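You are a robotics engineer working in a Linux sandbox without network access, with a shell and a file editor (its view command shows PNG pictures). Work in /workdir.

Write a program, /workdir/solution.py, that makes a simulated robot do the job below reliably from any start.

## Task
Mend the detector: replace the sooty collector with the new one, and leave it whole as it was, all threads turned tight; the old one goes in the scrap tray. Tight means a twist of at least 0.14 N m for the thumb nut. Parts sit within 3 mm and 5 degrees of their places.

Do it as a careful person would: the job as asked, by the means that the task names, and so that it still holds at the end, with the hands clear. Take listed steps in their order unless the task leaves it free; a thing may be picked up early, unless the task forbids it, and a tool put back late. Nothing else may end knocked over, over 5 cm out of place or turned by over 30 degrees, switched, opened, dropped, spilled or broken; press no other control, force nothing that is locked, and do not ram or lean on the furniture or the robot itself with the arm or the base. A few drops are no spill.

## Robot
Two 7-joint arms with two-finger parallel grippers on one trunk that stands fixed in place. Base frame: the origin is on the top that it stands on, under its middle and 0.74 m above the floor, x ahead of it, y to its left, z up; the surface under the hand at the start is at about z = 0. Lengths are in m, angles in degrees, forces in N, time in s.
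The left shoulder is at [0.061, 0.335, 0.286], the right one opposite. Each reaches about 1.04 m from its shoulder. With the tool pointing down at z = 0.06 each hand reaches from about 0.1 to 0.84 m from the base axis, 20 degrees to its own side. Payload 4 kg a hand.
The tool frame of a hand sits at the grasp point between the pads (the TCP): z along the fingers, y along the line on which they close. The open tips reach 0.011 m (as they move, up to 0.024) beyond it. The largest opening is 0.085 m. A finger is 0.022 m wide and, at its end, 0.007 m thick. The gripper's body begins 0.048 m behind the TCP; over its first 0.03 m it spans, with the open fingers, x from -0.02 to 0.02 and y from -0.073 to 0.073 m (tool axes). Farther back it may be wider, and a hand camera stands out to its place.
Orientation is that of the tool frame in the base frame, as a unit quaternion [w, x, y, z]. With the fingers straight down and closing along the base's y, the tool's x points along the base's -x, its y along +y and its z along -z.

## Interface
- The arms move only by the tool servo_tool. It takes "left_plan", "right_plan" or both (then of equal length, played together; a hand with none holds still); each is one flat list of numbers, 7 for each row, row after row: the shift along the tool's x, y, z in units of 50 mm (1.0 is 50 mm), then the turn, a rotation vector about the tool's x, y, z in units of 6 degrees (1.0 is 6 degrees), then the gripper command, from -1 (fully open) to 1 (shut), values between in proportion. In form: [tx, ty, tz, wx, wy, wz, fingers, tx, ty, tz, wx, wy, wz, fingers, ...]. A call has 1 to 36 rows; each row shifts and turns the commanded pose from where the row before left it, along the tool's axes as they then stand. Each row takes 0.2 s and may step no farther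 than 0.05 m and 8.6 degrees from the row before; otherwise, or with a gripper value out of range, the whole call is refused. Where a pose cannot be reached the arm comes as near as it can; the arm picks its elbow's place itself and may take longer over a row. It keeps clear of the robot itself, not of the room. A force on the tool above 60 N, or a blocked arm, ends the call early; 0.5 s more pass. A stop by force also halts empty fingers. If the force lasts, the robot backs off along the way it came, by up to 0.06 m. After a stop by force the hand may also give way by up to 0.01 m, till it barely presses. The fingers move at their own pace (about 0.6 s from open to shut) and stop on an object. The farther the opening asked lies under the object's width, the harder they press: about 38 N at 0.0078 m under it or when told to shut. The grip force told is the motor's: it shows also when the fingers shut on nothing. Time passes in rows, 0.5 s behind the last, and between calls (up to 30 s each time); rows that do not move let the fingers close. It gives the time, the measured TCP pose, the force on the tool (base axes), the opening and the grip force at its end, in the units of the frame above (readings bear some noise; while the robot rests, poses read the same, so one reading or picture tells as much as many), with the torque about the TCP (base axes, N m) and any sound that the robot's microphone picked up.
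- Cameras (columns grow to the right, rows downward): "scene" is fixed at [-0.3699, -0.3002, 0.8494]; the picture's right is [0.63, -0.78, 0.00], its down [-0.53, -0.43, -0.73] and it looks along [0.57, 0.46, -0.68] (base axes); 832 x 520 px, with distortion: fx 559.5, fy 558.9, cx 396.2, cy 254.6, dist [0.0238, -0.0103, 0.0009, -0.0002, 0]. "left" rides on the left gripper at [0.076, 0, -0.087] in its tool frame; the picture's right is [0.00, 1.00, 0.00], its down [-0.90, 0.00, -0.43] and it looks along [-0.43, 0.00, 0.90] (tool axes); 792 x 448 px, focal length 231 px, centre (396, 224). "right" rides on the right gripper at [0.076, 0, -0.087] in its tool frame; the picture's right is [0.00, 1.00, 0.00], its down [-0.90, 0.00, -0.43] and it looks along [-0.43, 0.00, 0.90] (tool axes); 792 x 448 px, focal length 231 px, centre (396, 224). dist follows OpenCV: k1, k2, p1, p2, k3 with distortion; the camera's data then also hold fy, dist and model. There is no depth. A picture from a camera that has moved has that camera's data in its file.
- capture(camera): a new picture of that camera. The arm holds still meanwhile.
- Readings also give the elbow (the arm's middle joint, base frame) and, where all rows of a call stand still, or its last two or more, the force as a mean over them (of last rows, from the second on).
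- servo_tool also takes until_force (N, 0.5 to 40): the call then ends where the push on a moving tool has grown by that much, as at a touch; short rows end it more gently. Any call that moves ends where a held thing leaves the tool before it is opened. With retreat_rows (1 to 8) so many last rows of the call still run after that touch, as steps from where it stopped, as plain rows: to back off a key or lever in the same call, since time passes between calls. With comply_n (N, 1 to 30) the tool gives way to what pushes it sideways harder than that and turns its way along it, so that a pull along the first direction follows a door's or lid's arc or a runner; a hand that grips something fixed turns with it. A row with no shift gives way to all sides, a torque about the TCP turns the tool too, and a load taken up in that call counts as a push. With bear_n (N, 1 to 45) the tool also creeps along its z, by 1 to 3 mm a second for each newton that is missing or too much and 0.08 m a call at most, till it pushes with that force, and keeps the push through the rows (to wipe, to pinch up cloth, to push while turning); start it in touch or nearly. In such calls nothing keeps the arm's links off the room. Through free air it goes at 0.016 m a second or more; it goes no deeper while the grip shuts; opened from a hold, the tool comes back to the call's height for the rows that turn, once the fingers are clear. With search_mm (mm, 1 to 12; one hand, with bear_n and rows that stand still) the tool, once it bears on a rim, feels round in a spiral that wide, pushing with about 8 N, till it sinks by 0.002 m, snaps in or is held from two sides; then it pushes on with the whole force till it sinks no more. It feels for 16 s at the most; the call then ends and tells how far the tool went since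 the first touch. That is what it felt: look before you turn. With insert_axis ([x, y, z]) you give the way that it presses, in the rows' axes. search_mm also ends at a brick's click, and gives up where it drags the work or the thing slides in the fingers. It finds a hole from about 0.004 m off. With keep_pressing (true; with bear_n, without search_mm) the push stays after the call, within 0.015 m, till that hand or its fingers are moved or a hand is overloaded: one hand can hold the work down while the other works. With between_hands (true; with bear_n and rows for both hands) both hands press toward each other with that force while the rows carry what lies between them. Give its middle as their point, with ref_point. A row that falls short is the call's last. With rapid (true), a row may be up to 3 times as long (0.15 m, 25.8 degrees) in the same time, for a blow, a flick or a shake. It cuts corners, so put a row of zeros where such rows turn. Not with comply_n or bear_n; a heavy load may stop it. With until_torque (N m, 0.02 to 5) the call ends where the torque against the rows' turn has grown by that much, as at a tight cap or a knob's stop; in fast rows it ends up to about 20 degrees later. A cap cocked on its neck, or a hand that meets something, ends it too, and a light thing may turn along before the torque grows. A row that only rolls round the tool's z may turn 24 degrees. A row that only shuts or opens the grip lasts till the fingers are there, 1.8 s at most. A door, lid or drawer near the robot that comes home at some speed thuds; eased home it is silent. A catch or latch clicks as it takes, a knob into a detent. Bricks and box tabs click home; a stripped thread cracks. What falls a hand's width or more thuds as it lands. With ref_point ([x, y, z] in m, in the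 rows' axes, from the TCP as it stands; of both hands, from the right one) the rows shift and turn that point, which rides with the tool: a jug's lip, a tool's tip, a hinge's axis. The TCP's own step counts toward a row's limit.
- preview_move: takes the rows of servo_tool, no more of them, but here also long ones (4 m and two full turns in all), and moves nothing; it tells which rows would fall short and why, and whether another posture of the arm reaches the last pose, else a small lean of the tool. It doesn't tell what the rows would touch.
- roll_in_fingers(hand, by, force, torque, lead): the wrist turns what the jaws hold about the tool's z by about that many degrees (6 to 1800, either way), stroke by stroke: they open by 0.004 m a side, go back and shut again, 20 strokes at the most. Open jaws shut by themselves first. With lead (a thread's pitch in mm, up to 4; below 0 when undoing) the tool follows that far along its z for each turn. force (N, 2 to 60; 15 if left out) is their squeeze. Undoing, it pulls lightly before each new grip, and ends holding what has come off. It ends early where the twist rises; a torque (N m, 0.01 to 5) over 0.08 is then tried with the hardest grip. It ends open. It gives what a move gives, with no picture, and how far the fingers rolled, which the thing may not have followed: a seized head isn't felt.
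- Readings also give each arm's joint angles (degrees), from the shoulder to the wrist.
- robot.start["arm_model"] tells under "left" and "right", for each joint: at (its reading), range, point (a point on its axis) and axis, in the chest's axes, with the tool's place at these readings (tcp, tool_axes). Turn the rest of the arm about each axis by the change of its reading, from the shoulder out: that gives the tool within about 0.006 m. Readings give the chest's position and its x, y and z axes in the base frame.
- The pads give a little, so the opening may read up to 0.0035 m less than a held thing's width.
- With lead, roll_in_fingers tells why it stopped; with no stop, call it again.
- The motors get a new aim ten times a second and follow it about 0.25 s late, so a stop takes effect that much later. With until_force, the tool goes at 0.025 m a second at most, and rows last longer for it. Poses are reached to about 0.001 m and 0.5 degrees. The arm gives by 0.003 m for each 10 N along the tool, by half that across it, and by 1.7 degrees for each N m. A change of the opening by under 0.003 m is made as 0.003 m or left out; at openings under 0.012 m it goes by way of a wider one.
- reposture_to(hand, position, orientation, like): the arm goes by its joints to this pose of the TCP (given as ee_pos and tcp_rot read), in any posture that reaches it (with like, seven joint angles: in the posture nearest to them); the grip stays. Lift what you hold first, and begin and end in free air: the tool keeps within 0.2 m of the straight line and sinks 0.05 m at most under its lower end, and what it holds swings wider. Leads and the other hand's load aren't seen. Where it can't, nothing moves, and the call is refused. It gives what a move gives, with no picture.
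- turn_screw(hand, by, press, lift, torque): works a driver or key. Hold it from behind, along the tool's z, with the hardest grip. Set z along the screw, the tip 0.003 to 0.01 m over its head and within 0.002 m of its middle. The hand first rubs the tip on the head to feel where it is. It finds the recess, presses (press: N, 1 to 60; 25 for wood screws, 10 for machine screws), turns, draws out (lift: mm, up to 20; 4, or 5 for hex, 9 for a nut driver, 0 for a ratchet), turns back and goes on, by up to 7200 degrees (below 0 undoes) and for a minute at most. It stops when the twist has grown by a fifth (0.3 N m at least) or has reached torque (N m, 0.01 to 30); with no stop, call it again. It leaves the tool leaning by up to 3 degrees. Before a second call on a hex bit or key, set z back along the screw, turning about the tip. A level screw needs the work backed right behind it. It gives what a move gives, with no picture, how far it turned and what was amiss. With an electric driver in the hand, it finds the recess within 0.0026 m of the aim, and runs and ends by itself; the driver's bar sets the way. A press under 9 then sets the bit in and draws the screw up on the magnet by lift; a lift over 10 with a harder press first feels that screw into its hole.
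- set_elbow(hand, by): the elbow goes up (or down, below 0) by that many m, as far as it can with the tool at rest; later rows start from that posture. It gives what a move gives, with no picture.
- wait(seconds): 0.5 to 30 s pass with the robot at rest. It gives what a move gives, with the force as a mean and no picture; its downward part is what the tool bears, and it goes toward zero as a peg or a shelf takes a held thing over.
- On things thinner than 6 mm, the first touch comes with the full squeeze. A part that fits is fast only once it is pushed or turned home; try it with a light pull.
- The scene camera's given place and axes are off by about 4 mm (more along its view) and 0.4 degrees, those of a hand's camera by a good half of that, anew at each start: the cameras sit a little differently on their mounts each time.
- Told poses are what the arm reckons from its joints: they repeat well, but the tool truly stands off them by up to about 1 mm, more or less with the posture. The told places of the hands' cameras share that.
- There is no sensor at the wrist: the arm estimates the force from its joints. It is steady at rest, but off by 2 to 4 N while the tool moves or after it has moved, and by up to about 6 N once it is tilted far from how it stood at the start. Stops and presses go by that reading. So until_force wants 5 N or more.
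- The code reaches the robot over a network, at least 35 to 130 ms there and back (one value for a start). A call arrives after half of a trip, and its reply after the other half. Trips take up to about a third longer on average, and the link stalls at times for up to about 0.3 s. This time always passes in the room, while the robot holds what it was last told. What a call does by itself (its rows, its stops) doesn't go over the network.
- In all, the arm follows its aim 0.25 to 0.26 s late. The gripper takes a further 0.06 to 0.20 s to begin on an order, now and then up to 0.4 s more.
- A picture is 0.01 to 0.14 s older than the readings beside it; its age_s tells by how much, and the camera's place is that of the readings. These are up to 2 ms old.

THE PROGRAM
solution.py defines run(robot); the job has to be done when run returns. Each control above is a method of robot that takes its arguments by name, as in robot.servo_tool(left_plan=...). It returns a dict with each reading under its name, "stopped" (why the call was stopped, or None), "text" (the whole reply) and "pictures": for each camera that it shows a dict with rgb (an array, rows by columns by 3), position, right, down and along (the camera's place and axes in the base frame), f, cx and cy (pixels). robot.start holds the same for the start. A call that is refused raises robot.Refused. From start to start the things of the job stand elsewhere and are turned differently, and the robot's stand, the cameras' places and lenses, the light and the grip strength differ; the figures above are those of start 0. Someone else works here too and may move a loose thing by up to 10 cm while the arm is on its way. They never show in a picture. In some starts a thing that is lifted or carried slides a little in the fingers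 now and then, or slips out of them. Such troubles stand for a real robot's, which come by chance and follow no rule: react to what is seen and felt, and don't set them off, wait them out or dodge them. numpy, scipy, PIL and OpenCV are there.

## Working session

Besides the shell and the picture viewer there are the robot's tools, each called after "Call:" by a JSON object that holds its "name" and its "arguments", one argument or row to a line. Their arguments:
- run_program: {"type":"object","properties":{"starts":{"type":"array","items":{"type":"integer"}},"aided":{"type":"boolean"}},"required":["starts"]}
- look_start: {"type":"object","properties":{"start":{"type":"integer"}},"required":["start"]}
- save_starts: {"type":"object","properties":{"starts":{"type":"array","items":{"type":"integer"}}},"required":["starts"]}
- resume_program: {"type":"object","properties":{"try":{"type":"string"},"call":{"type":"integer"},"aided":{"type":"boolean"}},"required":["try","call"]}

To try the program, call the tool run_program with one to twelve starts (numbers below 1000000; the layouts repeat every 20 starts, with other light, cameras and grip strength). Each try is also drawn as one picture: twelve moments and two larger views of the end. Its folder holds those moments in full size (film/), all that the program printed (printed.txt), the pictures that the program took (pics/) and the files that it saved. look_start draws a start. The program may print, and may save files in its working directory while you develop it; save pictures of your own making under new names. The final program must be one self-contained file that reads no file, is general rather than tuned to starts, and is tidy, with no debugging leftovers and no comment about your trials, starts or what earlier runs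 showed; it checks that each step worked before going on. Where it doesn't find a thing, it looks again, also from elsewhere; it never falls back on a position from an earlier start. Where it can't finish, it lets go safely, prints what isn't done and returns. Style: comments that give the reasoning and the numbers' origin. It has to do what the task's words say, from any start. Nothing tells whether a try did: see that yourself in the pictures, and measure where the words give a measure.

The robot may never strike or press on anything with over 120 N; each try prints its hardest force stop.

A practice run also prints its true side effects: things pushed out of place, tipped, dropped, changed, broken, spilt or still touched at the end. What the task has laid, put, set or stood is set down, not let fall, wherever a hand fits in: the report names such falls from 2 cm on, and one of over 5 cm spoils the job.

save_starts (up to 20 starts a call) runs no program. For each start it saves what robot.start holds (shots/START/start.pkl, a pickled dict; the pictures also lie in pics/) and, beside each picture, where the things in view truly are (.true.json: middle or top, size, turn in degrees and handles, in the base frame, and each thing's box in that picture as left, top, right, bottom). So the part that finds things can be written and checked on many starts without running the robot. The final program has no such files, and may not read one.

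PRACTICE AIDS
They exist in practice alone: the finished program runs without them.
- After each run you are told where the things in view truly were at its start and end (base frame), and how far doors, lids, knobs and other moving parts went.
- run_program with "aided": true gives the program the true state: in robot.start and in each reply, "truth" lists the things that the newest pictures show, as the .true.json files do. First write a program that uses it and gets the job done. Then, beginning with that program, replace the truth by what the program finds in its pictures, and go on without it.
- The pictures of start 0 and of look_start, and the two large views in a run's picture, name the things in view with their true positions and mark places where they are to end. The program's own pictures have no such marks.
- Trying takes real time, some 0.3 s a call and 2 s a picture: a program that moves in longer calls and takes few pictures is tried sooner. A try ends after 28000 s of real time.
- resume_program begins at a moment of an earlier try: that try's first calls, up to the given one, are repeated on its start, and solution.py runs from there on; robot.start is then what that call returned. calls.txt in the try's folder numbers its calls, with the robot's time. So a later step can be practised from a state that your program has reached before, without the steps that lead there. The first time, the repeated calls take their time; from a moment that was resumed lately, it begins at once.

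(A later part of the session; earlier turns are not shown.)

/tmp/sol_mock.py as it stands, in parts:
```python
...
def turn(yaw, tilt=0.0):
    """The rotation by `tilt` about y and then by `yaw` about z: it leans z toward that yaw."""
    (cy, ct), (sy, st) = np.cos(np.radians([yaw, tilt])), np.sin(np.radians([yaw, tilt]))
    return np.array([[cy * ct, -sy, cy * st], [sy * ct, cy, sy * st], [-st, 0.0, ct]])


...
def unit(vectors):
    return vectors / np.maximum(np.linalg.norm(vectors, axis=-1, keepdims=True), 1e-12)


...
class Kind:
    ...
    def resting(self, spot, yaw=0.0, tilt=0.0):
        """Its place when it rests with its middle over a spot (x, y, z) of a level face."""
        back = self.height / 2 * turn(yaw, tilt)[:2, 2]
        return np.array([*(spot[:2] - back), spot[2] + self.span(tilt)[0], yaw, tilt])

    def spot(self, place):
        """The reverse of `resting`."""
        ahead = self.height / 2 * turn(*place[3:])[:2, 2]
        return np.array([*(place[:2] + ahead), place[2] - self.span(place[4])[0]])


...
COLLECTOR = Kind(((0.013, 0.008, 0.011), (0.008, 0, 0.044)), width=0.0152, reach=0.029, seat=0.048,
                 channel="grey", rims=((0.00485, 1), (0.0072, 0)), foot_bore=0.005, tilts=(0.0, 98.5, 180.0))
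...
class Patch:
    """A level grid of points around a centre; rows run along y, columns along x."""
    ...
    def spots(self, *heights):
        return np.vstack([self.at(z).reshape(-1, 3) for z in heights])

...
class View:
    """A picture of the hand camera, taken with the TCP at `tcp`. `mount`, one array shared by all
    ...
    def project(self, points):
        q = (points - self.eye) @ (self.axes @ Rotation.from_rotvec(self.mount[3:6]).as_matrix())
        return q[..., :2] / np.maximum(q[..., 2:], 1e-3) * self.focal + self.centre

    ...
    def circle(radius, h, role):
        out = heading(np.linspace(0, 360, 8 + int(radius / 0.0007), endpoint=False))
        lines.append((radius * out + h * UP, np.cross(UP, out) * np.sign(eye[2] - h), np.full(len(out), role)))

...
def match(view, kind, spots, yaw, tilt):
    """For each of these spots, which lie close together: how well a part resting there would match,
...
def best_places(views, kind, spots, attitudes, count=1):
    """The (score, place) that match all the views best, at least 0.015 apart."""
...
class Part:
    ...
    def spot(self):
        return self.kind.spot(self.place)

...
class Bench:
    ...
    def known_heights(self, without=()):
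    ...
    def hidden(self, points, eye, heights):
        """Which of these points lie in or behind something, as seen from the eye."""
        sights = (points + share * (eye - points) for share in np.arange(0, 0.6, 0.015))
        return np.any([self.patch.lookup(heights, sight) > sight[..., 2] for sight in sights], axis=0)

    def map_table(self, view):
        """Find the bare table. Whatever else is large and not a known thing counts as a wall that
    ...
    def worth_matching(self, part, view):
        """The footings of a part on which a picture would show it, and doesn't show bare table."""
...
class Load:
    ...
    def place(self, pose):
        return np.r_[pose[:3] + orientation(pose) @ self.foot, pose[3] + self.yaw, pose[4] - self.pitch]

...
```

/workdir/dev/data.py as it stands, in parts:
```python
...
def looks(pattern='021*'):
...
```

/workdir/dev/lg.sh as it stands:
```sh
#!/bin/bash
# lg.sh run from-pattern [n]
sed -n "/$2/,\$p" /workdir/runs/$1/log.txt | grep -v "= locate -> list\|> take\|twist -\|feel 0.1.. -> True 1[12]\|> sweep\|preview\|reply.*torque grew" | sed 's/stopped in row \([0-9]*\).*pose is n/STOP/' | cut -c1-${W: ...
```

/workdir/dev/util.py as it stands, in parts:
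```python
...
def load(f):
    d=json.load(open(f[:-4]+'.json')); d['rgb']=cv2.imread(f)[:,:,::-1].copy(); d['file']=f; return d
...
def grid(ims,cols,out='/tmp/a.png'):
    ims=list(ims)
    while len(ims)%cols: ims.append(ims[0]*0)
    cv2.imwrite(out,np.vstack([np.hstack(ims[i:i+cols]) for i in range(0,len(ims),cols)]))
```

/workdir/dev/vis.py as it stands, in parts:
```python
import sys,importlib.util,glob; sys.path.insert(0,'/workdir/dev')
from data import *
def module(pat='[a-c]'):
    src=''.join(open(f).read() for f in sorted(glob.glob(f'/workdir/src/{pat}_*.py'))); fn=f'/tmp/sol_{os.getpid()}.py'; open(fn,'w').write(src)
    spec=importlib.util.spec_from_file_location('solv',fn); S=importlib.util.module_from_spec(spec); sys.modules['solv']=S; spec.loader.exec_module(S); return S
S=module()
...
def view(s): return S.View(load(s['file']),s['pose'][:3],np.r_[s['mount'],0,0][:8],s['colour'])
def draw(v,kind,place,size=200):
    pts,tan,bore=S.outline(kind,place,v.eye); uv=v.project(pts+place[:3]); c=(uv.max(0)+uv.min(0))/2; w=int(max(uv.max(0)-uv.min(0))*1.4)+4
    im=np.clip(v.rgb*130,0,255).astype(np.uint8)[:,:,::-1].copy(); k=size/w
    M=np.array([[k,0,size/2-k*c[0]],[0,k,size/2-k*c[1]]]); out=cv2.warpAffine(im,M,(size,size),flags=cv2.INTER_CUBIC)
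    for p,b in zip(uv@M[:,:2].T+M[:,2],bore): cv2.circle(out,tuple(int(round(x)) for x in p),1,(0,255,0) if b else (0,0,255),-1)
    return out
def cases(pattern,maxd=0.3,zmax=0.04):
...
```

Call:
{"name": "run_program", "arguments": {
  "starts": [10,19,0,1],
  "aided": true
}}

```text
start 10: the program ran to its end; ended at 1377 s after 922 calls; force stops 0; side effects: none; picture: runs/028_start10/film.png
truly, at the start (base frame, m): new collector middle [0.045, -0.105, 0.022], turned 128.0 degrees; detector chimney middle [0.138, 0.185, 0.083], turned -90.0 degrees; clamp plate middle [0.138, 0.185, 0.085], turned -90.0 degrees; thumb nut middle [0.138, 0.235, 0.097], turned -90.0 degrees; thumb nut middle [0.138, 0.135, 0.097], turned -90.0 degrees; scrap tray top [0.181, -0.021, 0.004], turned -95.0 degrees; leaflet middle [0.42, 0.073, 0.133], turned -87.0 degrees; scrap tray middle [0.181, -0.021, 0.013], turned -95.0 degrees
truly, at the end (base frame, m): detector chimney middle [0.138, 0.185, 0.083], turned -91.0 degrees; clamp plate middle [0.138, 0.184, 0.085], turned -91.0 degrees; thumb nut middle [0.138, 0.235, 0.097], turned 165.0 degrees; thumb nut middle [0.138, 0.135, 0.097], turned -29.0 degrees; sooty collector middle [0.181, -0.023, 0.026], turned -90.0 degrees; scrap tray top [0.181, -0.021, 0.004], turned -95.0 degrees; scrap tray middle [0.181, -0.021, 0.013], turned -95.0 degrees; leaflet middle [0.42, 0.073, 0.133], turned -87.0 degrees
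The collector is replaced, both nuts are tight and the old collector is in the tray.

start 19: the program ran to its end; ended at 510 s after 346 calls; force stops 0; side effects: fid nut1 on the floor; picture: runs/028_start19/film.png
truly, at the start (base frame, m): new collector middle [0.148, 0.03, 0.022], turned 59.0 degrees; detector chimney middle [0.062, -0.135, 0.083], turned 90.0 degrees; clamp plate middle [0.062, -0.135, 0.085], turned 90.0 degrees; thumb nut middle [0.062, -0.185, 0.097], turned 90.0 degrees; thumb nut middle [0.062, -0.085, 0.097], turned 90.0 degrees; sooty collector middle [0.062, -0.135, 0.07], turned 90.0 degrees; scrap tray top [0.082, 0.165, 0.004], turned 90.0 degrees
truly, at the end (base frame, m): new collector middle [0.148, 0.03, 0.022], turned 59.0 degrees; detector chimney middle [0.062, -0.135, 0.083], turned 90.0 degrees; clamp plate middle [0.062, -0.135, 0.085], turned 90.0 degrees; thumb nut middle [0.163, -0.132, 0.007], turned 164.0 degrees; thumb nut middle [0.387, -0.549, -0.733], turned 171.0 degrees; sooty collector middle [0.062, -0.135, 0.07], turned 90.0 degrees; scrap tray top [0.082, 0.165, 0.004], turned 90.0 degrees; scrap tray middle [0.082, 0.165, 0.013], turned 90.0 degrees
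Stopped while taking off the second nut: could not find the second thumb nut.
Not done: taking off the second nut; taking off the clamp plate; taking off the chimney; taking off the insulator ring; scrapping the sooty collector; fitting the new collector; fitting the insulator ring; fitting the chimney; fitting the clamp plate; screwing on the first nut; screwing on the second nut; tightening the first nut; checking the scrap tray.

start 0: the program ran to its end; ended at 274 s after 158 calls; force stops 0; side effects: none; picture: runs/028_start0/film.png
truly, at the start (base frame, m): new collector middle [0.115, 0.047, 0.022], turned -99.0 degrees; detector chimney middle [0.138, 0.135, 0.083], turned -90.0 degrees; clamp plate middle [0.138, 0.135, 0.085], turned -90.0 degrees; thumb nut middle [0.138, 0.185, 0.097], turned -90.0 degrees; thumb nut middle [0.138, 0.085, 0.097], turned -90.0 degrees; scrap tray top [0.118, -0.165, 0.004], turned -90.0 degrees; leaflet middle [0.392, 0.1, 0.133], turned -102.0 degrees; scrap tray middle [0.118, -0.165, 0.013], turned -90.0 degrees
truly, at the end (base frame, m): new collector middle [0.096, -0.02, 0.011], turned -4.0 degrees; detector chimney middle [0.138, 0.135, 0.083], turned -90.0 degrees; clamp plate middle [0.138, 0.135, 0.085], turned -90.0 degrees; thumb nut middle [0.138, 0.185, 0.097], turned -90.0 degrees; thumb nut middle [0.138, 0.085, 0.097], turned -90.0 degrees; sooty collector middle [0.138, 0.135, 0.07], turned -90.0 degrees; scrap tray top [0.118, -0.165, 0.004], turned -90.0 degrees; scrap tray middle [0.118, -0.165, 0.013], turned -90.0 degrees; leaflet middle [0.392, 0.1, 0.133], turned -102.0 degrees
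Stopped while finding the parts: could not find the new collector.
Not done: finding the parts; taking off the first nut; taking off the second nut; taking off the clamp plate; taking off the chimney; taking off the insulator ring; scrapping the sooty collector; fitting the new collector; fitting the insulator ring; fitting the chimney; fitting the clamp plate; screwing on the first nut; screwing on the second nut; tightening the first nut; checking the scrap tray.

start 1: the program ran to its end; ended at 184 s after 110 calls; force stops 0; side effects: none; picture: runs/028_start1/film.png
truly, at the start (base frame, m): new collector middle [0.115, 0.117, 0.022], turned -140.0 degrees; detector chimney middle [0.038, 0.135, 0.083], turned -90.0 degrees; clamp plate middle [0.038, 0.135, 0.085], turned -90.0 degrees; thumb nut middle [0.038, 0.185, 0.097], turned -90.0 degrees; thumb nut middle [0.038, 0.085, 0.097], turned -90.0 degrees; leaflet middle [0.309, 0.256, 0.133], turned -93.0 degrees
truly, at the end (base frame, m): new collector middle [0.141, 0.064, 0.011], turned 171.0 degrees; detector chimney middle [0.038, 0.135, 0.083], turned -90.0 degrees; clamp plate middle [0.038, 0.135, 0.085], turned -90.0 degrees; thumb nut middle [0.038, 0.185, 0.097], turned -90.0 degrees; thumb nut middle [0.038, 0.085, 0.097], turned -90.0 degrees; scrap tray top [0.018, -0.165, 0.004], turned -90.0 degrees; leaflet middle [0.309, 0.256, 0.133], turned -93.0 degrees
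Stopped while finding the parts: could not find the new collector.
Not done: finding the parts; taking off the first nut; taking off the second nut; taking off the clamp plate; taking off the chimney; taking off the insulator ring; scrapping the sooty collector; fitting the new collector; fitting the insulator ring; fitting the chimney; fitting the clamp plate; screwing on the first nut; screwing on the second nut; tightening the first nut; checking the scrap tray.
```

```bash
cd /workdir && dev/lg.sh 028_start0 'STEP finding' 45; echo ------; dev/lg.sh 028_start1 'STEP finding' 40
```

```text
0 t=0 STEP finding the parts
          T 
5 t=10 = find_tray -> None ([0.1140 -0.1680] 88.000) 
7 t=16 = approach -> O(0.0 [0.1350 0.1320 0.1600 41.6 0.0] t0) 
11 t=21 = approach -> O(0.0 [0.1350 0.1320 0.1600 -33.4 0.0] t0) 
15 t=26 = approach -> O(0.0 [0.1350 0.1320 0.1600 -108.4 0.0] t0) 
19 t=32 = approach -> O(0.0 [0.1350 0.1320 0.1600 -183.4 0.0] t0) 
21 t=33 = fit -> ([0.1379 0.0822 0.0900 0.0 0.0] 0.969) 
21 t=33 = fit -> ([0.1382 0.1817 0.0900 0.0 0.0] 1.000) 
21 t=33 = fit -> ([0.1381 0.1322 0.0500 0.0 0.0] 1.000) 
21 t=33 = fit -> ([0.1351 0.0846 0.0900 0.0 0.0] 0.958) 
21 t=33 = fit -> ([0.1355 0.1843 0.0900 0.0 0.0] 1.000) 
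21 t=33 = fit -> ([0.1355 0.1344 0.0500 0.0 0.0] 1.000) 
21 t=33 = fit -> ([0.1365 0.0879 0.0900 0.0 0.0] 1.000) 
21 t=33 = fit -> ([0.1371 0.1874 0.0900 0.0 0.0] 0.979) 
21 t=33 = fit -> ([0.1368 0.1374 0.0500 0.0 0.0] 1.000) 
21 t=33 = fit -> ([0.1399 0.0873 0.0900 0.0 0.0] 0.875) 
21 t=33 = fit -> ([0.1401 0.1870 0.0900 0.0 0.0] 1.000) 
21 t=33 = fit -> ([0.1398 0.1370 0.0500 0.0 0.0] 1.000) 
21 t=33 = calibrate -> ([0.1378 0.0851 0.1384 0.2 0.1 0.1] 0.969) 
21 t=33 = find_tray -> None ([0.1170 -0.1620] 88.000) 
21 t=33 > search new collector (V V V V V)
21 t=33   = leads -> ([0.1156 0.0469 0.0000 0.0 0.0] [0.1140 0.0474 0.0000 0.0 0.0] [0.1180 0.3594 0.0000 0.0 0.0] [0.1754 -0.2131 0.0185 180.0 98.5]) cpu13
23 t=52   = approach -> O(0.0 [0.1156 0.0469 0.1040 -120.0 0.0] t0) 
27 t=57   = approach -> O(1.2 [0.1156 0.0469 0.1640 -30.0 0.0] t0) 
29 t=58   = locate -> ((0.280 [0.1146 0.0469 0.0000 0.0 0.0])) 
29 t=58   = sight -> False new collector [0.1156 0.0469 0.0000 0.0 0.0] 
          T new c[0.115, 0.047, 0.022]y-99.0t0 
30 t=58   = approach -> None 
30 t=58   = approach -> None 
30 t=58   = sight -> False new collector [0.1180 0.3594 0.0000 0.0 0.0] 
          T new c[0.115, 0.047, 0.022]y-99.0t0 
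32 t=66   = approach -> O(1.4 [0.1536 -0.2131 0.1202 -90.0 -15.0] t0) 
36 t=72   = approach -> O(1.5 [0.1536 -0.2131 0.0902 -180.0 -30.0] t0) 
38 t=73   = locate -> ((0.161 [0.1781 -0.2169 0.0185 170.0 98.5])) 
38 t=73   = sight -> False new collector [0.1754 -0.2131 0.0185 180.0 98.5] 
          T new c[0.115, 0.047, 0.022]y-99.0t0 
40 t=78   = approach -> O(0.0 [0.2000 0.0000 0.2200 -180.0 0.0] t0) 
42 t=79   = leads -> ([0.1145 0.0483 0.0000 0.0 0.0] [0.0445 0.1723 0.0000 0.0 0.0] [0.0445 -0.1657 0.0000 0.0 0.0]) 
44 t=86   = approach -> O(0.0 [0.0445 0.1723 0.1040 -180.0 0.0] t0) 
48 t=94   = approach -> O(0.0 [0.0445 0.1723 0.1040 -30.0 0.0] t0) 
50 t=95   = locate -> ((0.035 [0.0809 0.1625 0.0145 170.0 98.5])) 
50 t=95   = sight -> False new collector [0.0445 0.1723 0.0000 0.0 0.0] 
          T new c[0.115, 0.047, 0.022]y-99.0t0 
52 t=102   = approach -> O(0.8 [0.0445 -0.1657 0.1040 -60.0 -15.0] t0) 
------
0 t=0 STEP finding the parts
          T 
5 t=9 = find_tray -> None ([0.0180 -0.1590] 92.000) 
7 t=15 = approach -> O(0.0 [0.0360 0.1380 0.1600 53.5 0.0] t0) 
11 t=20 = approach -> O(0.0 [0.0360 0.1380 0.1600 -21.5 0.0] t0) 
15 t=26 = approach -> O(0.0 [0.0360 0.1380 0.1600 -96.5 0.0] t0) 
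19 t=31 = approach -> O(0.0 [0.0360 0.1380 0.1600 -171.5 0.0] t0) 
21 t=32 = fit -> ([0.0365 0.0855 0.0900 0.0 0.0] 0.938) 
21 t=32 = fit -> ([0.0369 0.1856 0.0900 0.0 0.0] 1.000) 
21 t=32 = fit -> ([0.0368 0.1357 0.0500 0.0 0.0] 1.000) 
21 t=32 = fit -> ([0.0383 0.0864 0.0900 0.0 0.0] 0.948) 
21 t=32 = fit -> ([0.0387 0.1867 0.0900 0.0 0.0] 0.969) 
21 t=32 = fit -> ([0.0387 0.1365 0.0500 0.0 0.0] 1.000) 
21 t=32 = fit -> ([0.0398 0.0849 0.0900 0.0 0.0] 0.990) 
21 t=32 = fit -> ([0.0403 0.1850 0.0900 0.0 0.0] 0.885) 
21 t=32 = fit -> ([0.0401 0.1348 0.0500 0.0 0.0] 1.000) 
21 t=32 = fit -> ([0.0386 0.0826 0.0900 0.0 0.0] 0.750) 
21 t=32 = fit -> ([0.0389 0.1829 0.0900 0.0 0.0] 1.000) 
21 t=32 = fit -> ([0.0385 0.1327 0.0500 0.0 0.0] 1.000) 
21 t=32 = calibrate -> ([0.0380 0.0847 0.0384 0.2 0.0 0.1] 0.957) 
21 t=32 = find_tray -> None ([0.0180 -0.1620] 88.000) 
21 t=32 > search new collector (V V V V V)
21 t=32   = leads -> ([0.1164 0.1183 0.0000 0.0 0.0] [0.1160 0.1163 0.0000 0.0 0.0] [0.1166 0.1162 0.0000 0.0 0.0] [0.1164 0.1171 0.0000 0.0 0.0]) cpu11
23 t=48   = approach -> O(0.0 [0.1164 0.1183 0.1040 -180.0 0.0] t0) 
27 t=56   = approach -> O(0.0 [0.1164 0.1183 0.1040 -30.0 0.0] t0) 
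29 t=57   = locate -> ((0.054 [0.1037 0.1023 0.0145 0.0 98.5])) 
29 t=57   = sight -> False new collector [0.1164 0.1183 0.0000 0.0 0.0] 
          T new c[0.141, 0.064, 0.011]y171.0t98 
31 t=61   = approach -> O(0.0 [0.2000 0.0000 0.2200 -30.0 0.0] t0) 
33 t=62   = leads -> ([0.2563 -0.2232 0.0000 0.0 0.0] [0.1503 0.0448 0.0000 0.0 0.0]) 
35 t=68   = approach -> O(0.0 [0.2563 -0.2232 0.1040 -60.0 0.0] t0) 
39 t=74   = approach -> O(0.0 [0.2563 -0.2232 0.1040 -150.0 0.0] t0) 
41 t=75   = locate -> ((0.027 [0.2662 -0.2521 0.0145 120.0 98.5])) 
41 t=75   = sight -> False new collector [0.2563 -0.2232 0.0000 0.0 0.0] 
          T new c[0.141, 0.064, 0.011]y171.0t98 
43 t=80   = approach -> O(0.0 [0.1503 0.0448 0.1040 -210.0 0.0] t0) 
47 t=89   = approach -> O(0.0 [0.1503 0.0448 0.1040 -30.0 0.0] t0) 
49 t=90   = locate -> ((0.216 [0.1471 0.0424 0.0145 100.0 98.5])) 
49 t=90   = sight -> False new collector [0.1503 0.0448 0.0000 0.0 0.0] 
          T new c[0.141, 0.064, 0.011]y171.0t98 
```

```bash
cd /workdir && dev/lg.sh 028_start19 'STEP taking off the first' 70
```

```text
29 t=57 STEP taking off the first nut
          T new c[0.148, 0.03, 0.022]y59.0t0 detec[0.062, -0.135, 0.083]y90.0t0 clamp[0.062, -0.135, 0.085]y90.0t0 thumb[0.062, -0.185, 0.097]y90.0t0 thumb[0.062, -0
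29 t=57 > carry first thumb nut
29 t=57     > unscrew first thumb nut
30 t=57       < sweep -> ([0.0618 -0.1850 0.1165 231.8 0.0] 94.000) 
33 t=63       = approach -> O(0.0 [0.0618 -0.1850 0.1165 137.8 0.0] t0) 
37 t=67       = feel 0.116 -> False 116.900 
37 t=67       = reach_for -> (O(0.0 [0.0618 -0.1850 0.1165 137.8 0.0] t0) False) first thumb nut [0.0618 -0.1850 0.0900 89.8 0.0] 
139 t=216       = feel 0.128 -> False 122.800 
154 t=238       = feel 0.129 -> False 128.400 
155 t=240     = feel 0.145 -> False 144.800 
155 t=240   > park 0.000
157 t=245     = approach -> O(0.3 [0.1620 -0.1320 0.0265 210.0 0.0] t0) 
158 t=247     = feel 0.011 -> True 25.900 
160 t=250     = set_down [0.1620 -0.1320 0.0265 210.0 0.0] -> None [0.1626 -0.1323 0.0766 210.1 0.1] 
160 t=250 STEP taking off the second nut
          T new c[0.148, 0.03, 0.022]y59.0t0 detec[0.062, -0.135, 0.083]y90.0t0 clamp[0.062, -0.135, 0.085]y90.0t0 thumb[0.163, -0.132, 0.007]y164.0t0 thumb[0.062, -
160 t=250 > carry second thumb nut
160 t=250     > unscrew second thumb nut
161 t=250       < sweep -> ([0.0620 -0.0850 0.1165 185.4 0.0] 188.000) 
163 t=258       = approach -> O(0.0 [0.0620 -0.0850 0.1165 -2.6 0.0] t0) 
167 t=262       = feel 0.116 -> False 116.500 
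167 t=262       = reach_for -> (O(0.0 [0.0620 -0.0850 0.1165 -2.6 0.0] t0) False) second thumb nut [0.0620 -0.0850 0.0900 89.8 0.0] 
224 t=371       = feel 0.129 -> False 127.700 
225 t=373     = feel 0.144 -> False 144.100 
225 t=373   > park 0.000
227    reply ['STOPow the measured one']
227 t=376     ! approach Lost 
227 t=376   ! park Lost 
227 t=376   > search second thumb nut
227 t=376     = leads -> () 
229 t=378     = approach -> O(0.0 [0.1248 -0.0595 0.2200 180.0 0.0] t0) 
230    reply ['heard: thud, thud']
231 t=379     = leads -> ([0.0342 0.1233 0.0080 320.0 40.0] [0.1231 0.1460 0.0110 20.0 90.0]) cpu4
233 t=388     = approach -> O(0.6 [0.0377 0.1204 0.1158 180.0 0.0] t0) 
245 t=396     = approach -> O(1.4 [0.0377 0.1204 0.1158 0.0 15.0] t0) 
247 t=398     = locate -> ((0.245 [0.0487 0.0984 0.0150 90.0 90.0])) 
247 t=398     = sight -> False second thumb nut [0.0342 0.1233 0.0080 320.0 40.0] 
          T thumb[0.163, -0.132, 0.007]y164.0t0 thumb[0.387, -0.549, -0.733]y171.0t0 
249 t=403     = approach -> O(0.8 [0.1297 0.1484 0.0820 60.0 -15.0] t0) 
255 t=409     = approach -> O(0.8 [0.1297 0.1484 0.0820 -30.0 15.0] t0) 
257 t=410     = locate -> ((0.152 [0.1268 0.1656 0.0110 350.0 90.0])) 
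257 t=410     = sight -> False second thumb nut [0.1231 0.1460 0.0110 20.0 90.0] 
          T thumb[0.163, -0.132, 0.007]y164.0t0 thumb[0.387, -0.549, -0.733]y171.0t0 
259 t=415     = approach -> O(0.0 [0.2000 0.0000 0.2200 -30.0 0.0] t0) 
261 t=416     = leads -> ([0.1331 0.2069 0.0150 180.0 90.0]) cpu3
263 t=424     = approach -> O(1.5 [0.1261 0.2069 0.0860 -30.0 30.0] t0) 
300 t=432     = approach -> O(1.9 [0.1261 0.2069 0.1460 60.0 -15.0] t0) 
302 t=433     = locate -> ((0.201 [0.1111 0.2279 0.0110 270.0 90.0])) 
302 t=433     = sight -> False second thumb nut [0.1331 0.2069 0.0150 180.0 90.0] 
          T thumb[0.163, -0.132, 0.007]y164.0t0 thumb[0.387, -0.549, -0.733]y171.0t0 
304 t=437     = approach -> O(0.0 [0.2000 0.1600 0.2200 60.0 0.0] t0) 
306 t=438     = leads -> ([0.0392 0.1139 0.0040 0.0 0.0] [0.1172 0.1139 0.0040 0.0 0.0]) 
308 t=446     = approach -> O(0.6 [0.0392 0.1139 0.1080 150.0 0.0] t0) 
314 t=455     = approach -> O(1.4 [0.0392 0.1139 0.1080 0.0 15.0] t0) 
316 t=456     = locate -> ((0.249 [0.0462 0.1009 0.0150 90.0 90.0])) 
316 t=456     = sight -> False second thumb nut [0.0392 0.1139 0.0040 0.0 0.0] 
          T thumb[0.163, -0.132, 0.007]y164.0t0 thumb[0.387, -0.549, -0.733]y171.0t0 
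318 t=461     = approach -> O(0.6 [0.1172 0.1139 0.1080 60.0 0.0] t0) 
322 t=467     = approach -> O(0.6 [0.1172 0.1139 0.1080 150.0 0.0] t0) 
324 t=468     = locate -> ((0.212 [0.1237 0.1036 0.0080 110.0 40.0])) 
324 t=468     = sight -> False second thumb nut [0.1172 0.1139 0.0040 0.0 0.0] 
          T thumb[0.163, -0.132, 0.007]y164.0t0 thumb[0.387, -0.549, -0.733]y171.0t0 
326 t=473     = approach -> O(0.0 [0.2000 -0.1600 0.2200 150.0 0.0] t0) 
328 t=474     = leads -> () cpu3
330 t=480     = approach -> O(0.0 [0.0800 0.1200 0.2200 150.0 0.0] t0) 
332 t=482     = leads -> ([0.1178 0.1143 0.0040 0.0 0.0]) cpu4
334 t=489     = approach -> O(0.0 [0.0800 -0.1200 0.2200 150.0 0.0] t0) 
336 t=490     = leads -> ([0.0348 0.1270 0.0080 320.0 40.0]) cpu4
338 t=497     = approach -> O(2.0 [0.3400 -0.1600 0.3200 150.0 0.0] t0) 
```

```bash
cd /workdir && grep -n "T new" runs/028_start0/log.txt | cut -c1-80 | awk '{print $1,$3,$4,$5,$6}' | uniq -f1 | head; grep -n "approach\|reply" runs/028_start0/log.txt | sed -n 12,30p | cut -c1-120; ls runs/028_start0/pics | grep png | head -12 | tr '\n' ' '; cat > /tmp/v.py <<'EOF'
import sys; sys.path.insert(0,'/workdir/dev')
from vis import *
ims=[]
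for run,ns in (('028_start0',(25,29)),('028_start1',(25,29,33,45))):
    L=looks(run)
    for n in ns:
        s=[s for s in L if s['n']==n][0]; v=view(s); im=cv2.imread(s['file'])
        t=[t for t in s['truth'] if t['name']=='new collector']
        if t: u=v.project(np.array(t[0]['centre'])); cv2.circle(im,(int(u[0]),int(u[1])),45,(0,255,255),1)
        cv2.putText(im,f'{run} {n}',(5,20),0,0.6,(0,255,255),2); ims.append(im)
grid(ims,2)
EOF
python /tmp/v.py
```

```text
33: new c[0.115, 0.047, 0.022]y-99.0t0
115: new c[0.096, -0.02, 0.011]y-4.0t98
46:44 t=86   = approach -> O(0.0 [0.0445 0.1723 0.1040 -180.0 0.0] t0) 
47:48 t=94   = approach -> O(0.0 [0.0445 0.1723 0.1040 -30.0 0.0] t0) 
51:52 t=102   = approach -> O(0.8 [0.0445 -0.1657 0.1040 -60.0 -15.0] t0) 
54:59 t=110   = approach -> O(0.8 [0.0445 -0.1657 0.1040 60.0 15.0] t0) 
58:63 t=116   = approach -> O(0.0 [0.2000 0.0000 0.2200 0.0 0.0] t0) 
61:67 t=123   = approach -> O(0.0 [0.2000 0.1600 0.2200 0.0 0.0] t0) 
64:71 t=130   = approach -> O(0.0 [0.2000 -0.1600 0.2200 0.0 0.0] t0) 
67:75 t=138   = approach -> O(0.0 [0.1562 -0.1270 0.0902 -30.0 0.0] t0) 
68:79 t=143   = approach -> O(0.0 [0.1562 -0.1270 0.0902 -120.0 0.0] t0) 
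72:83 t=149   = approach -> O(0.0 [0.3602 -0.3350 0.1040 -120.0 0.0] t0) 
73:87 t=154   = approach -> O(0.0 [0.3602 -0.3350 0.1040 -210.0 0.0] t0) 
77:91 t=161   = approach -> O(0.8 [0.1522 -0.1910 0.0902 -150.0 -15.0] t0) 
80:98 t=170   = approach -> O(0.8 [0.1522 -0.1910 0.0902 -270.0 15.0] t0) 
84:102 t=178   = approach -> O(0.0 [0.0800 0.1200 0.2200 -150.0 0.0] t0) 
87:106 t=185   = approach -> O(0.0 [0.0800 -0.1200 0.2200 -150.0 0.0] t0) 
90:109 t=186   = approach -> None 
91:109 t=186   = approach -> None 
94:111 t=193   = approach -> O(0.0 [0.3400 -0.1600 0.2200 -150.0 0.0] t0) 
97:115 t=200   = approach -> O(0.0 [0.2881 -0.3850 0.1040 -150.0 0.0] t0) 
000_left.png 000_right.png 000_scene.png 006_right.png 011_right.png 016_right.png 021_right.png 026_right.png 031_right.png 036_right.png 043_right.png 048_right.png 
```

View /tmp/a.png

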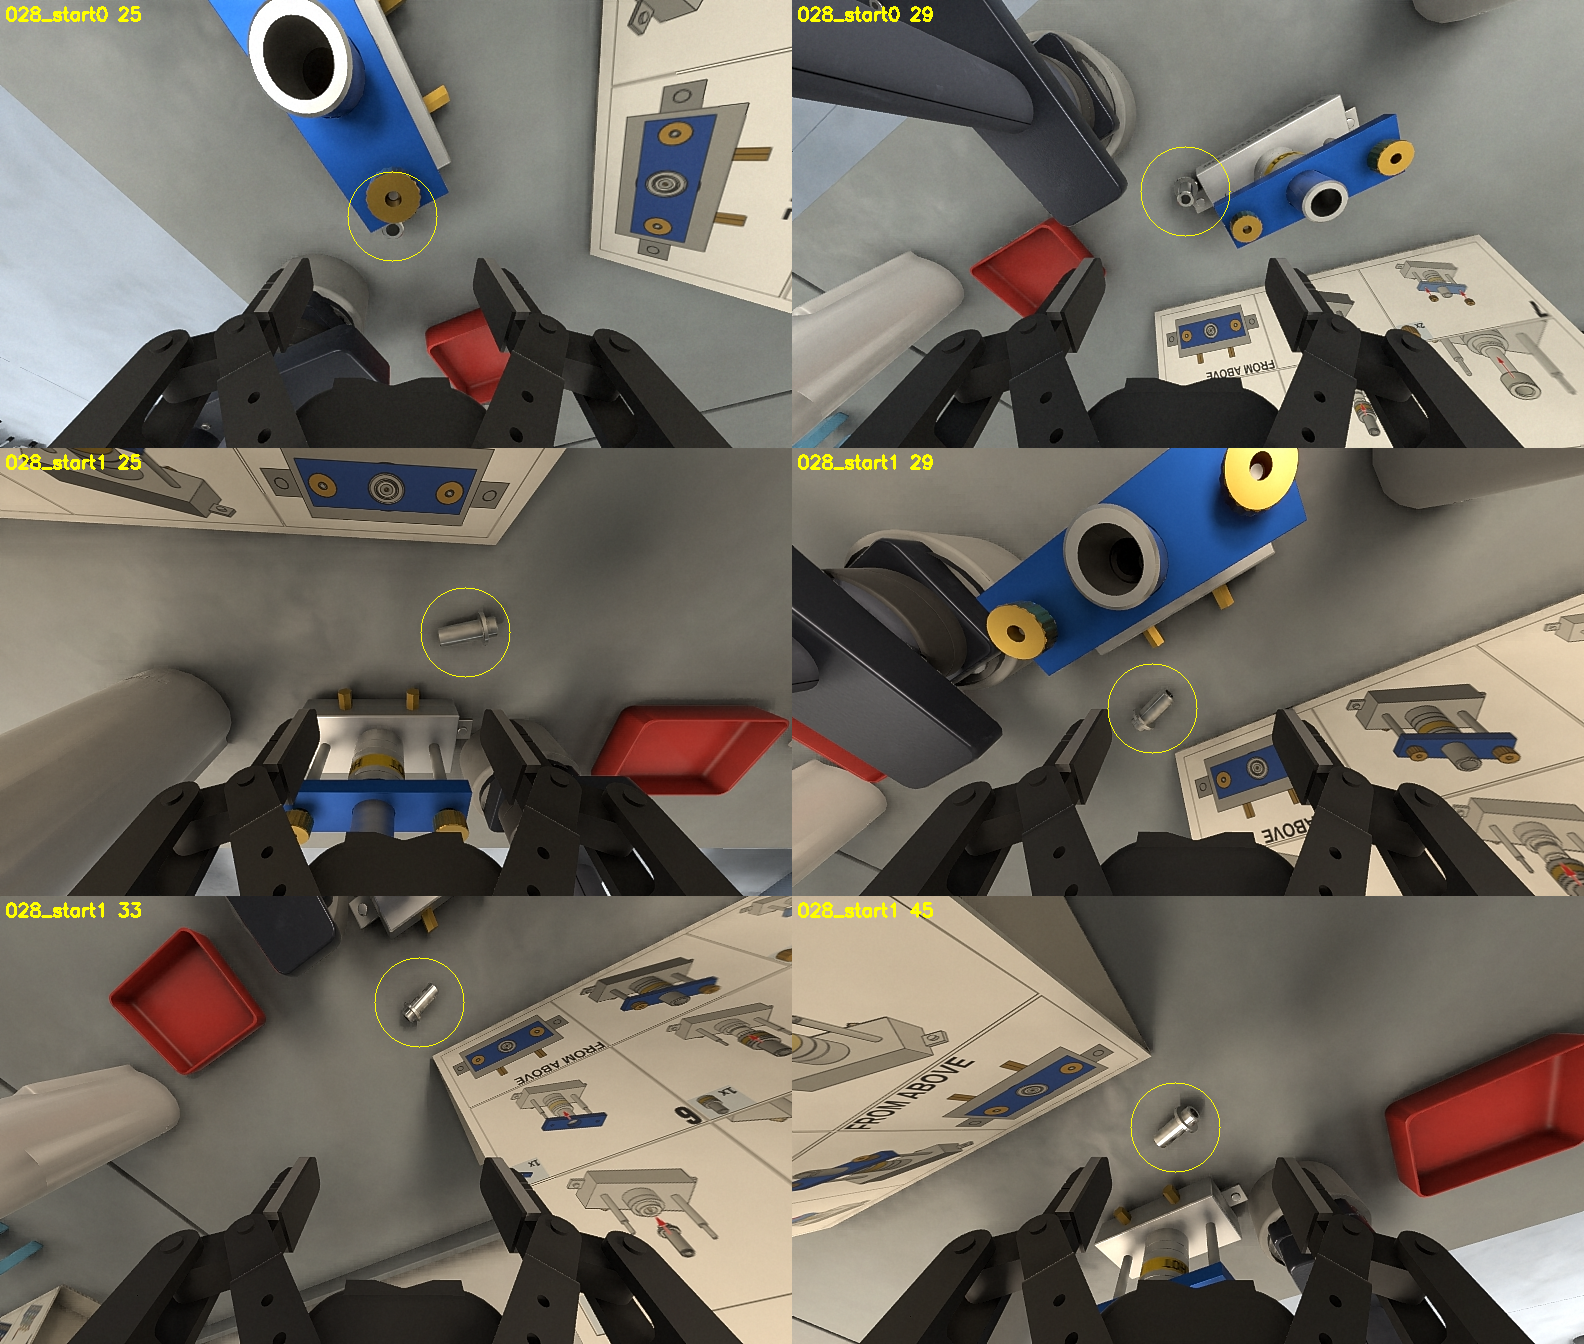

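```bash
cd /workdir && sed -n 97,116p runs/028_start0/log.txt | cut -c1-130; cat > /tmp/v.py <<'EOF'
import sys; sys.path.insert(0,'/workdir/dev')
from vis import *
ims=[]
for s in looks('028_start[01]'):
    t=[t for t in s['truth'] if t['name']=='new collector' and t.get('tilt',0)>45]
    if not t: continue
    t=t[0]; v=view(s); c=np.array(t['centre']); u=v.project(c)
    if not(30<u[0]<760 and 20<u[1]<300) or np.linalg.norm(c-v.eye)>0.36: continue
    (sc,pl),=S.best_places([v],S.COLLECTOR,S.Patch(c,0.004,0.001).spots(0.0),[(y,98.5) for y in np.arange(0,360,5.)])
    (sc2,pl2),=S.best_places([v],S.COLLECTOR,S.Patch(c+0.0007,0.006,0.002).spots(0.0),[(y,98.5) for y in np.arange(0,360,20.)])
    print(s['run'],s['n'],'d %.2f'%np.linalg.norm(c-v.eye),'%.2f %.2f'%(sc,sc2),((S.COLLECTOR.spot(pl)-c)*1000).round(1),pl[3],t['yaw'])
    ims.append(draw(v,S.COLLECTOR,pl,300))
grid(ims[:15],5)
EOF
python /tmp/v.py
```

```text
115 t=200   = approach -> O(0.0 [0.2881 -0.3850 0.1040 -150.0 0.0] t0) 
119 t=206   = approach -> O(0.0 [0.2881 -0.3850 0.1040 -240.0 0.0] t0) 
121 t=207   = locate -> ((0.031 [0.2701 -0.3713 0.0145 310.0 98.5])) 
121 t=207   = sight -> False new collector [0.2881 -0.3850 0.0000 0.0 0.0] 
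          T new c[0.115, 0.047, 0.022]y-99.0t0 
122 t=207      preview right hand would fall short: row 3, 4, 5, 6, 7, 8 (row 3: joint 4 at its end (1 is at the  shoulder); short
125 t=213   = approach -> O(0.0 [0.1181 -0.0890 0.1040 -210.0 0.0] t0) 
129 t=219   = approach -> O(0.0 [0.1181 -0.0890 0.1040 -120.0 0.0] t0) 
131 t=220   = locate -> ((0.090 [0.1261 -0.1047 0.0145 90.0 98.5])) 
131 t=220   = sight -> False new collector [0.1181 -0.0890 0.0000 0.0 0.0] 
          T new c[0.115, 0.047, 0.022]y-99.0t0 
133 t=225   = approach -> O(1.2 [0.3400 0.1600 0.2800 -180.0 0.0] t0) 
135 t=226   = locate -> list10 
135 t=226   = leads -> ([0.1157 0.0481 0.0000 0.0 0.0] [0.1597 -0.0039 0.0000 0.0 0.0] [0.1617 0.3501 0.0000 0.0 0.0] [0.1617 0.33
137 t=233   = approach -> O(0.0 [0.1597 -0.0039 0.1040 -180.0 0.0] t0) 
141 t=239   = approach -> O(0.0 [0.1597 -0.0039 0.1040 -90.0 0.0] t0) 
143 t=240   = locate -> ((0.069 [0.1183 -0.0131 0.0145 350.0 98.5])) 
143 t=240   = sight -> False new collector [0.1597 -0.0039 0.0000 0.0 0.0] 
          T new c[0.096, -0.02, 0.011]y-4.0t98 
145 t=248   = approach -> O(0.8 [0.1617 0.3501 0.1040 -210.0 -15.0] t0) 
028_start0 139 d 0.23 0.27 0.22 [  0.  -0. -11.] 60.0 -4.0
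028_start0 143 d 0.21 0.28 0.29 [  4.  -1. -11.] 65.0 -4.0
028_start1 25 d 0.19 0.26 0.20 [  0.  -1. -11.] 105.0 171.0
028_start1 29 d 0.22 0.35 0.22 [  0.   0. -11.] 105.0 171.0
028_start1 33 d 0.30 0.24 0.21 [  1.  -1. -11.] 105.0 171.0
028_start1 45 d 0.20 0.34 0.29 [  0.   0. -11.] 105.0 171.0
028_start1 49 d 0.19 0.21 0.16 [  4.   1. -11.] 105.0 171.0
028_start1 53 d 0.30 0.23 0.22 [  1.   0. -11.] 105.0 171.0
028_start1 57 d 0.32 0.27 0.20 [  1.   1. -11.] 105.0 171.0
028_start1 65 d 0.24 0.39 0.30 [  2.   0. -11.] 105.0 171.0
028_start1 81 d 0.31 0.22 0.18 [  1.  -1. -11.] 105.0 171.0
028_start1 85 d 0.33 0.35 0.34 [  1.  -2. -11.] 105.0 171.0
028_start1 89 d 0.21 0.25 0.18 [  3.   0. -11.] 105.0 171.0
028_start1 93 d 0.27 0.35 0.25 [  0.   0. -11.] 105.0 171.0
```

View /tmp/a.png

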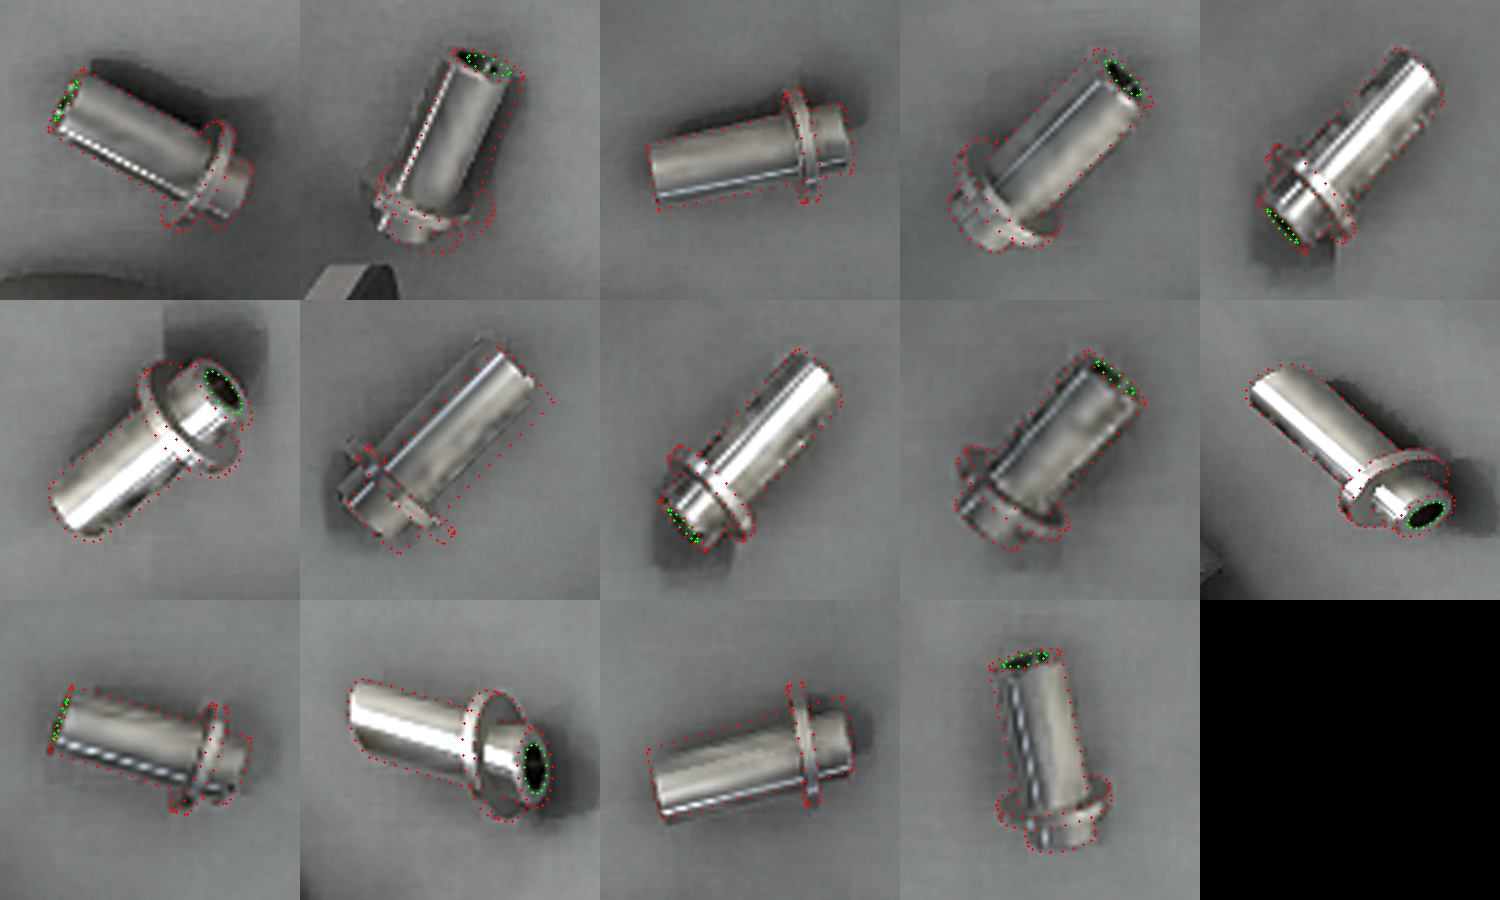

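```bash
cd /workdir && cat > /tmp/v.py <<'EOF'
import sys; sys.path.insert(0,'/workdir/dev')
from vis import *
from dataclasses import replace
D=[]
for s in looks('028_start[01]'):
    t=[t for t in s['truth'] if t['name']=='new collector' and t.get('tilt',0)>45]
    if not t: continue
    t=t[0]; v=view(s); c=np.array(t['centre']); u=v.project(c)
    if not(30<u[0]<760 and 20<u[1]<300) or np.linalg.norm(c-v.eye)>0.25: continue
    D.append((v,c,62 if 'start0' in s['run'] else 105,98.5))
U=[]
for s,v,t,d in cases('02[48]*',0.2):
    if t['name']=='new collector' and t.get('tilt',0)<3 and len(U)<400: U.append((v,np.array(t['centre']),0,0.0))
U=U[::max(1,len(U)//10)]
def score(k,D): return np.mean([S.best_places([v],k,S.Patch(c,0.0015,0.0005).spots(0.0),[(y+d,t) for d in((-3,0,3) if t else (0,))])[0][0] for v,c,y,t in D])
p=dict(r=0.008,R=0.013,a=0.008,b=0.011,L=0.044,fb=0.005)
mk=lambda p:replace(S.COLLECTOR,sections=((p['R'],p['a'],p['b']),(p['r'],0,p['L'])),foot_bore=p['fb'])
print(len(D),len(U),score(mk(p),D),score(mk(p),U))
for n,vals in dict(r=(0.0072,0.0076,0.008,0.0084),R=(0.0115,0.012,0.0125,0.013,0.0135),a=(0.007,0.008,0.0085,0.009),b=(0.010,0.0105,0.011,0.012),L=(0.043,0.044,0.045)).items():
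    print(n,' '.join('%.4f: %.3f/%.3f'%(x,score(mk({**p,n:x}),D),score(mk({**p,n:x}),U)) for x in vals))
EOF
python /tmp/v.py
```

```text
8 11 0.309623179202 0.48548821106809187
r 0.0072: 0.317/0.476 0.0076: 0.315/0.481 0.0080: 0.310/0.485 0.0084: 0.274/0.462
R 0.0115: 0.304/0.416 0.0120: 0.313/0.441 0.0125: 0.318/0.480 0.0130: 0.310/0.485 0.0135: 0.266/0.460
a 0.0070: 0.280/0.474 0.0080: 0.310/0.485 0.0085: 0.302/0.461 0.0090: 0.283/0.458
b 0.0100: 0.292/0.491 0.0105: 0.304/0.489 0.0110: 0.310/0.485 0.0120: 0.284/0.480
L 0.0430: 0.312/0.489 0.0440: 0.310/0.485 0.0450: 0.278/0.467
```

```bash
cd /workdir && cat > dev/leadset.py <<'EOF'
"""cases for testing the search: (view, bench, part, truth)"""
import sys; sys.path.insert(0,'/workdir/dev')
import vis; from vis import *
S=vis.S=module('[a-f]')
KIND={'thumb nut':S.NUT,'detector chimney':S.CHIMNEY,'insulator ring':S.RING,'new collector':S.COLLECTOR,'sooty collector':S.SOOTY,'clamp plate':S.PLATE}
def view(s): return S.View(load(s['file']),s['pose'][:3],np.r_[s['mount'],0,0][:8],s['colour'])
def bench_for(run,L,s):
    st=int(run.split('start')[1])%20; b=S.Bench(np.array(DET[st]),90.0)
    tr=[t for x in L for t in x['truth'] or [] if t['name']=='scrap tray'][0]; b.tray=(np.array((tr.get('centre') or tr.get('top'))[:2]),tr['yaw'])
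    b.parts=[S.Part(k,'',np.array([*p,k.seat,90,0.])) for k,p in zip((S.NUT,S.NUT,S.PLATE,S.CHIMNEY),b.studs+[b.centre]*2)]
    b.map_table(view(L[0]))
    b.parts=[]; T=[]
    for t in s['truth'] or []:
        if t['name'] in KIND and 'centre' in t and t['centre'][2]>0:
            k=KIND[t['name']]; c=np.array(t['centre']); tilt=min(k.tilts,key=lambda x:abs(x-t.get('tilt',0)))
            if t['name']=='insulator ring' and abs(c[2]-0.049)<0.002: continue
            pl=np.r_[c-[0,0,k.height/2],t['yaw'],0] if tilt==0 else k.resting(np.r_[c[:2],0],0,tilt)
            b.parts.append(S.Part(k,t['name'],pl,seated=bool(c[2]>0.06))); T.append(t)
    return b,T
def leadcases(pattern,want):
    runs=sorted({os.path.basename(os.path.dirname(f)) for f in glob.glob(f'/workdir/runs/{pattern}/looks.pkl')})
    for run in runs:
        L=looks(run)
        for s in L:
            if not any(want(s,t) for t in s['truth'] or [] if t['name'] in KIND and 'centre' in t): continue
            v=view(s); b,T=bench_for(run,L,s)
            for p,t in zip(b.parts,T):
                if want(s,t):
                    c=np.array(t['centre']); u=v.project(c)
                    if 25<u[0]<767 and 20<u[1]<250 and not b.hidden(c,v.eye,np.maximum(b.known_heights((p,)),b.unknown)): yield s,v,b,p,t
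EOF
cat > /tmp/r1.py <<'EOF'
import sys; sys.path.insert(0,'/workdir/dev')
from leadset import *
import pickle,time
part=int(sys.argv[1])
def silhouette(kind,place,eye):
    axes=S.turn(*place[3:]); mid=kind.height/2*S.UP; sight=S.unit(axes.T@(eye-place[:3])-mid)
    a=S.unit(np.cross(sight,[0.3,0.9,0.1])); b=np.cross(sight,a); R=np.hypot(kind.height/2,kind.radius)
    g=S.Patch((0,0),R+0.01,0.003).xy.reshape(-1,2); pts=mid+g[:,:1]*a+g[:,1:]*b
    rays=pts[:,None]+np.linspace(-R,R,21)[:,None]*sight; out,h=np.hypot(rays[...,0],rays[...,1]),rays[...,2]
    d=np.min([np.maximum(out-r,np.maximum(lo-h,h-hi)) for r,lo,hi in kind.sections],axis=(0,2))
    return pts[d<0]@axes.T,pts[(d>0.004)&(d<0.009)]@axes.T
def terms(v,kind,spots,yaw,tilt):
    middle=spots.mean(axis=0); place=kind.resting(middle,yaw,tilt); out=[S.match(v,kind,spots,yaw,tilt)]
    for p in silhouette(kind,place,v.eye):
        uv=np.float32(v.project(p+place[:3]+(spots-middle)[:,None])); out.append(cv2.remap(v.busy,uv[...,0],uv[...,1],cv2.INTER_LINEAR).mean(axis=1))
    return np.array(out).T
def want(s,t):
    d=np.linalg.norm(np.array(t['centre'])-s['told'])
    if not(0<t['centre'][2]<0.04) or t['name']=='clamp plate' or not 0.12<d<0.42: return False
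    return t.get('tilt',0)>20 or hash((s['n']*7919)%101)%(5 if t['name']=='new collector' else 12)==0
R=[]
for i,(s,v,b,p,t) in enumerate(leadcases('02[2348]*',want)):
    if i%2!=part: continue
    grey=cv2.GaussianBlur(v.channels['grey'],(0,0),1.2); slope=np.hypot(cv2.Sobel(grey,cv2.CV_32F,1,0),cv2.Sobel(grey,cv2.CV_32F,0,1))/8
    v.busy=np.float32(np.clip(slope/np.maximum(grey,0.7)/0.02-0.5,0,1))
    v.busy=cv2.morphologyEx(v.busy,cv2.MORPH_CLOSE,np.ones((5,5)))
    spots=b.worth_matching(p,v)
    if not len(spots): continue
    att=[(yaw,tilt) for tilt in p.kind.tilts for yaw in (np.arange(0,360,20.) if tilt%180 else [0.0])]
    tiles=np.unique(np.floor((spots-spots.min(axis=0))/0.05),axis=0,return_inverse=True)[1].ravel()
    sc=np.zeros((len(spots),len(att),3),np.float32)
    for tile in np.unique(tiles):
        for c,a in enumerate(att): sc[tiles==tile,c]=terms(v,p.kind,spots[tiles==tile],*a)
    keep=sc[...,0]+0.3*(sc[...,1]-sc[...,2])>0.12; r,c=np.nonzero(keep)
    R.append(dict(run=s['run'],n=s['n'],t=t,d=np.linalg.norm(np.array(t['centre'])-s['told']),spots=spots[r].astype(np.float32),tilt=np.float32(att)[c,1],sc=sc[keep]))
pickle.dump(R,open(f'/tmp/R{part}.pkl','wb')); print(len(R))
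EOF
export OMP_NUM_THREADS=1 OPENBLAS_NUM_THREADS=1; (timeout 570 python /tmp/r1.py 0 & timeout 570 python /tmp/r1.py 1; wait)
```

```text
60Traceback (most recent call last):
  File "/tmp/r1.py", line 27, in <module>
    spots=b.worth_matching(p,v)
  File "/tmp/sol_6894.py", line 795, in worth_matching
    spots = self.footings(part, view.eye, 0.3, 0.002)
  File "/tmp/sol_6894.py", line 790, in footings
    found.append(Patch(seat, 0.005, step).spots(*np.arange(part.kind.seat, top + 0.002, 0.003)))
                 ~~~~~~~~~~~~~~~~~~~~~~~~~~~~~~^^^^^^^^^^^^^^^^^^^^^^^^^^^^^^^^^^^^^^^^^^^^^^^^
  File "/tmp/sol_6894.py", line 148, in spots
    return np.vstack([self.at(z).reshape(-1, 3) for z in heights])
           ~~~~~~~~~^^^^^^^^^^^^^^^^^^^^^^^^^^^^^^^^^^^^^^^^^^^^^^
    return _nx.concatenate(arrs, 0, dtype=dtype, casting=casting)
           ~~~~~~~~~~~~~~~^^^^^^^^^^^^^^^^^^^^^^^^^^^^^^^^^^^^^^^
ValueError: need at least one array to concatenate
```

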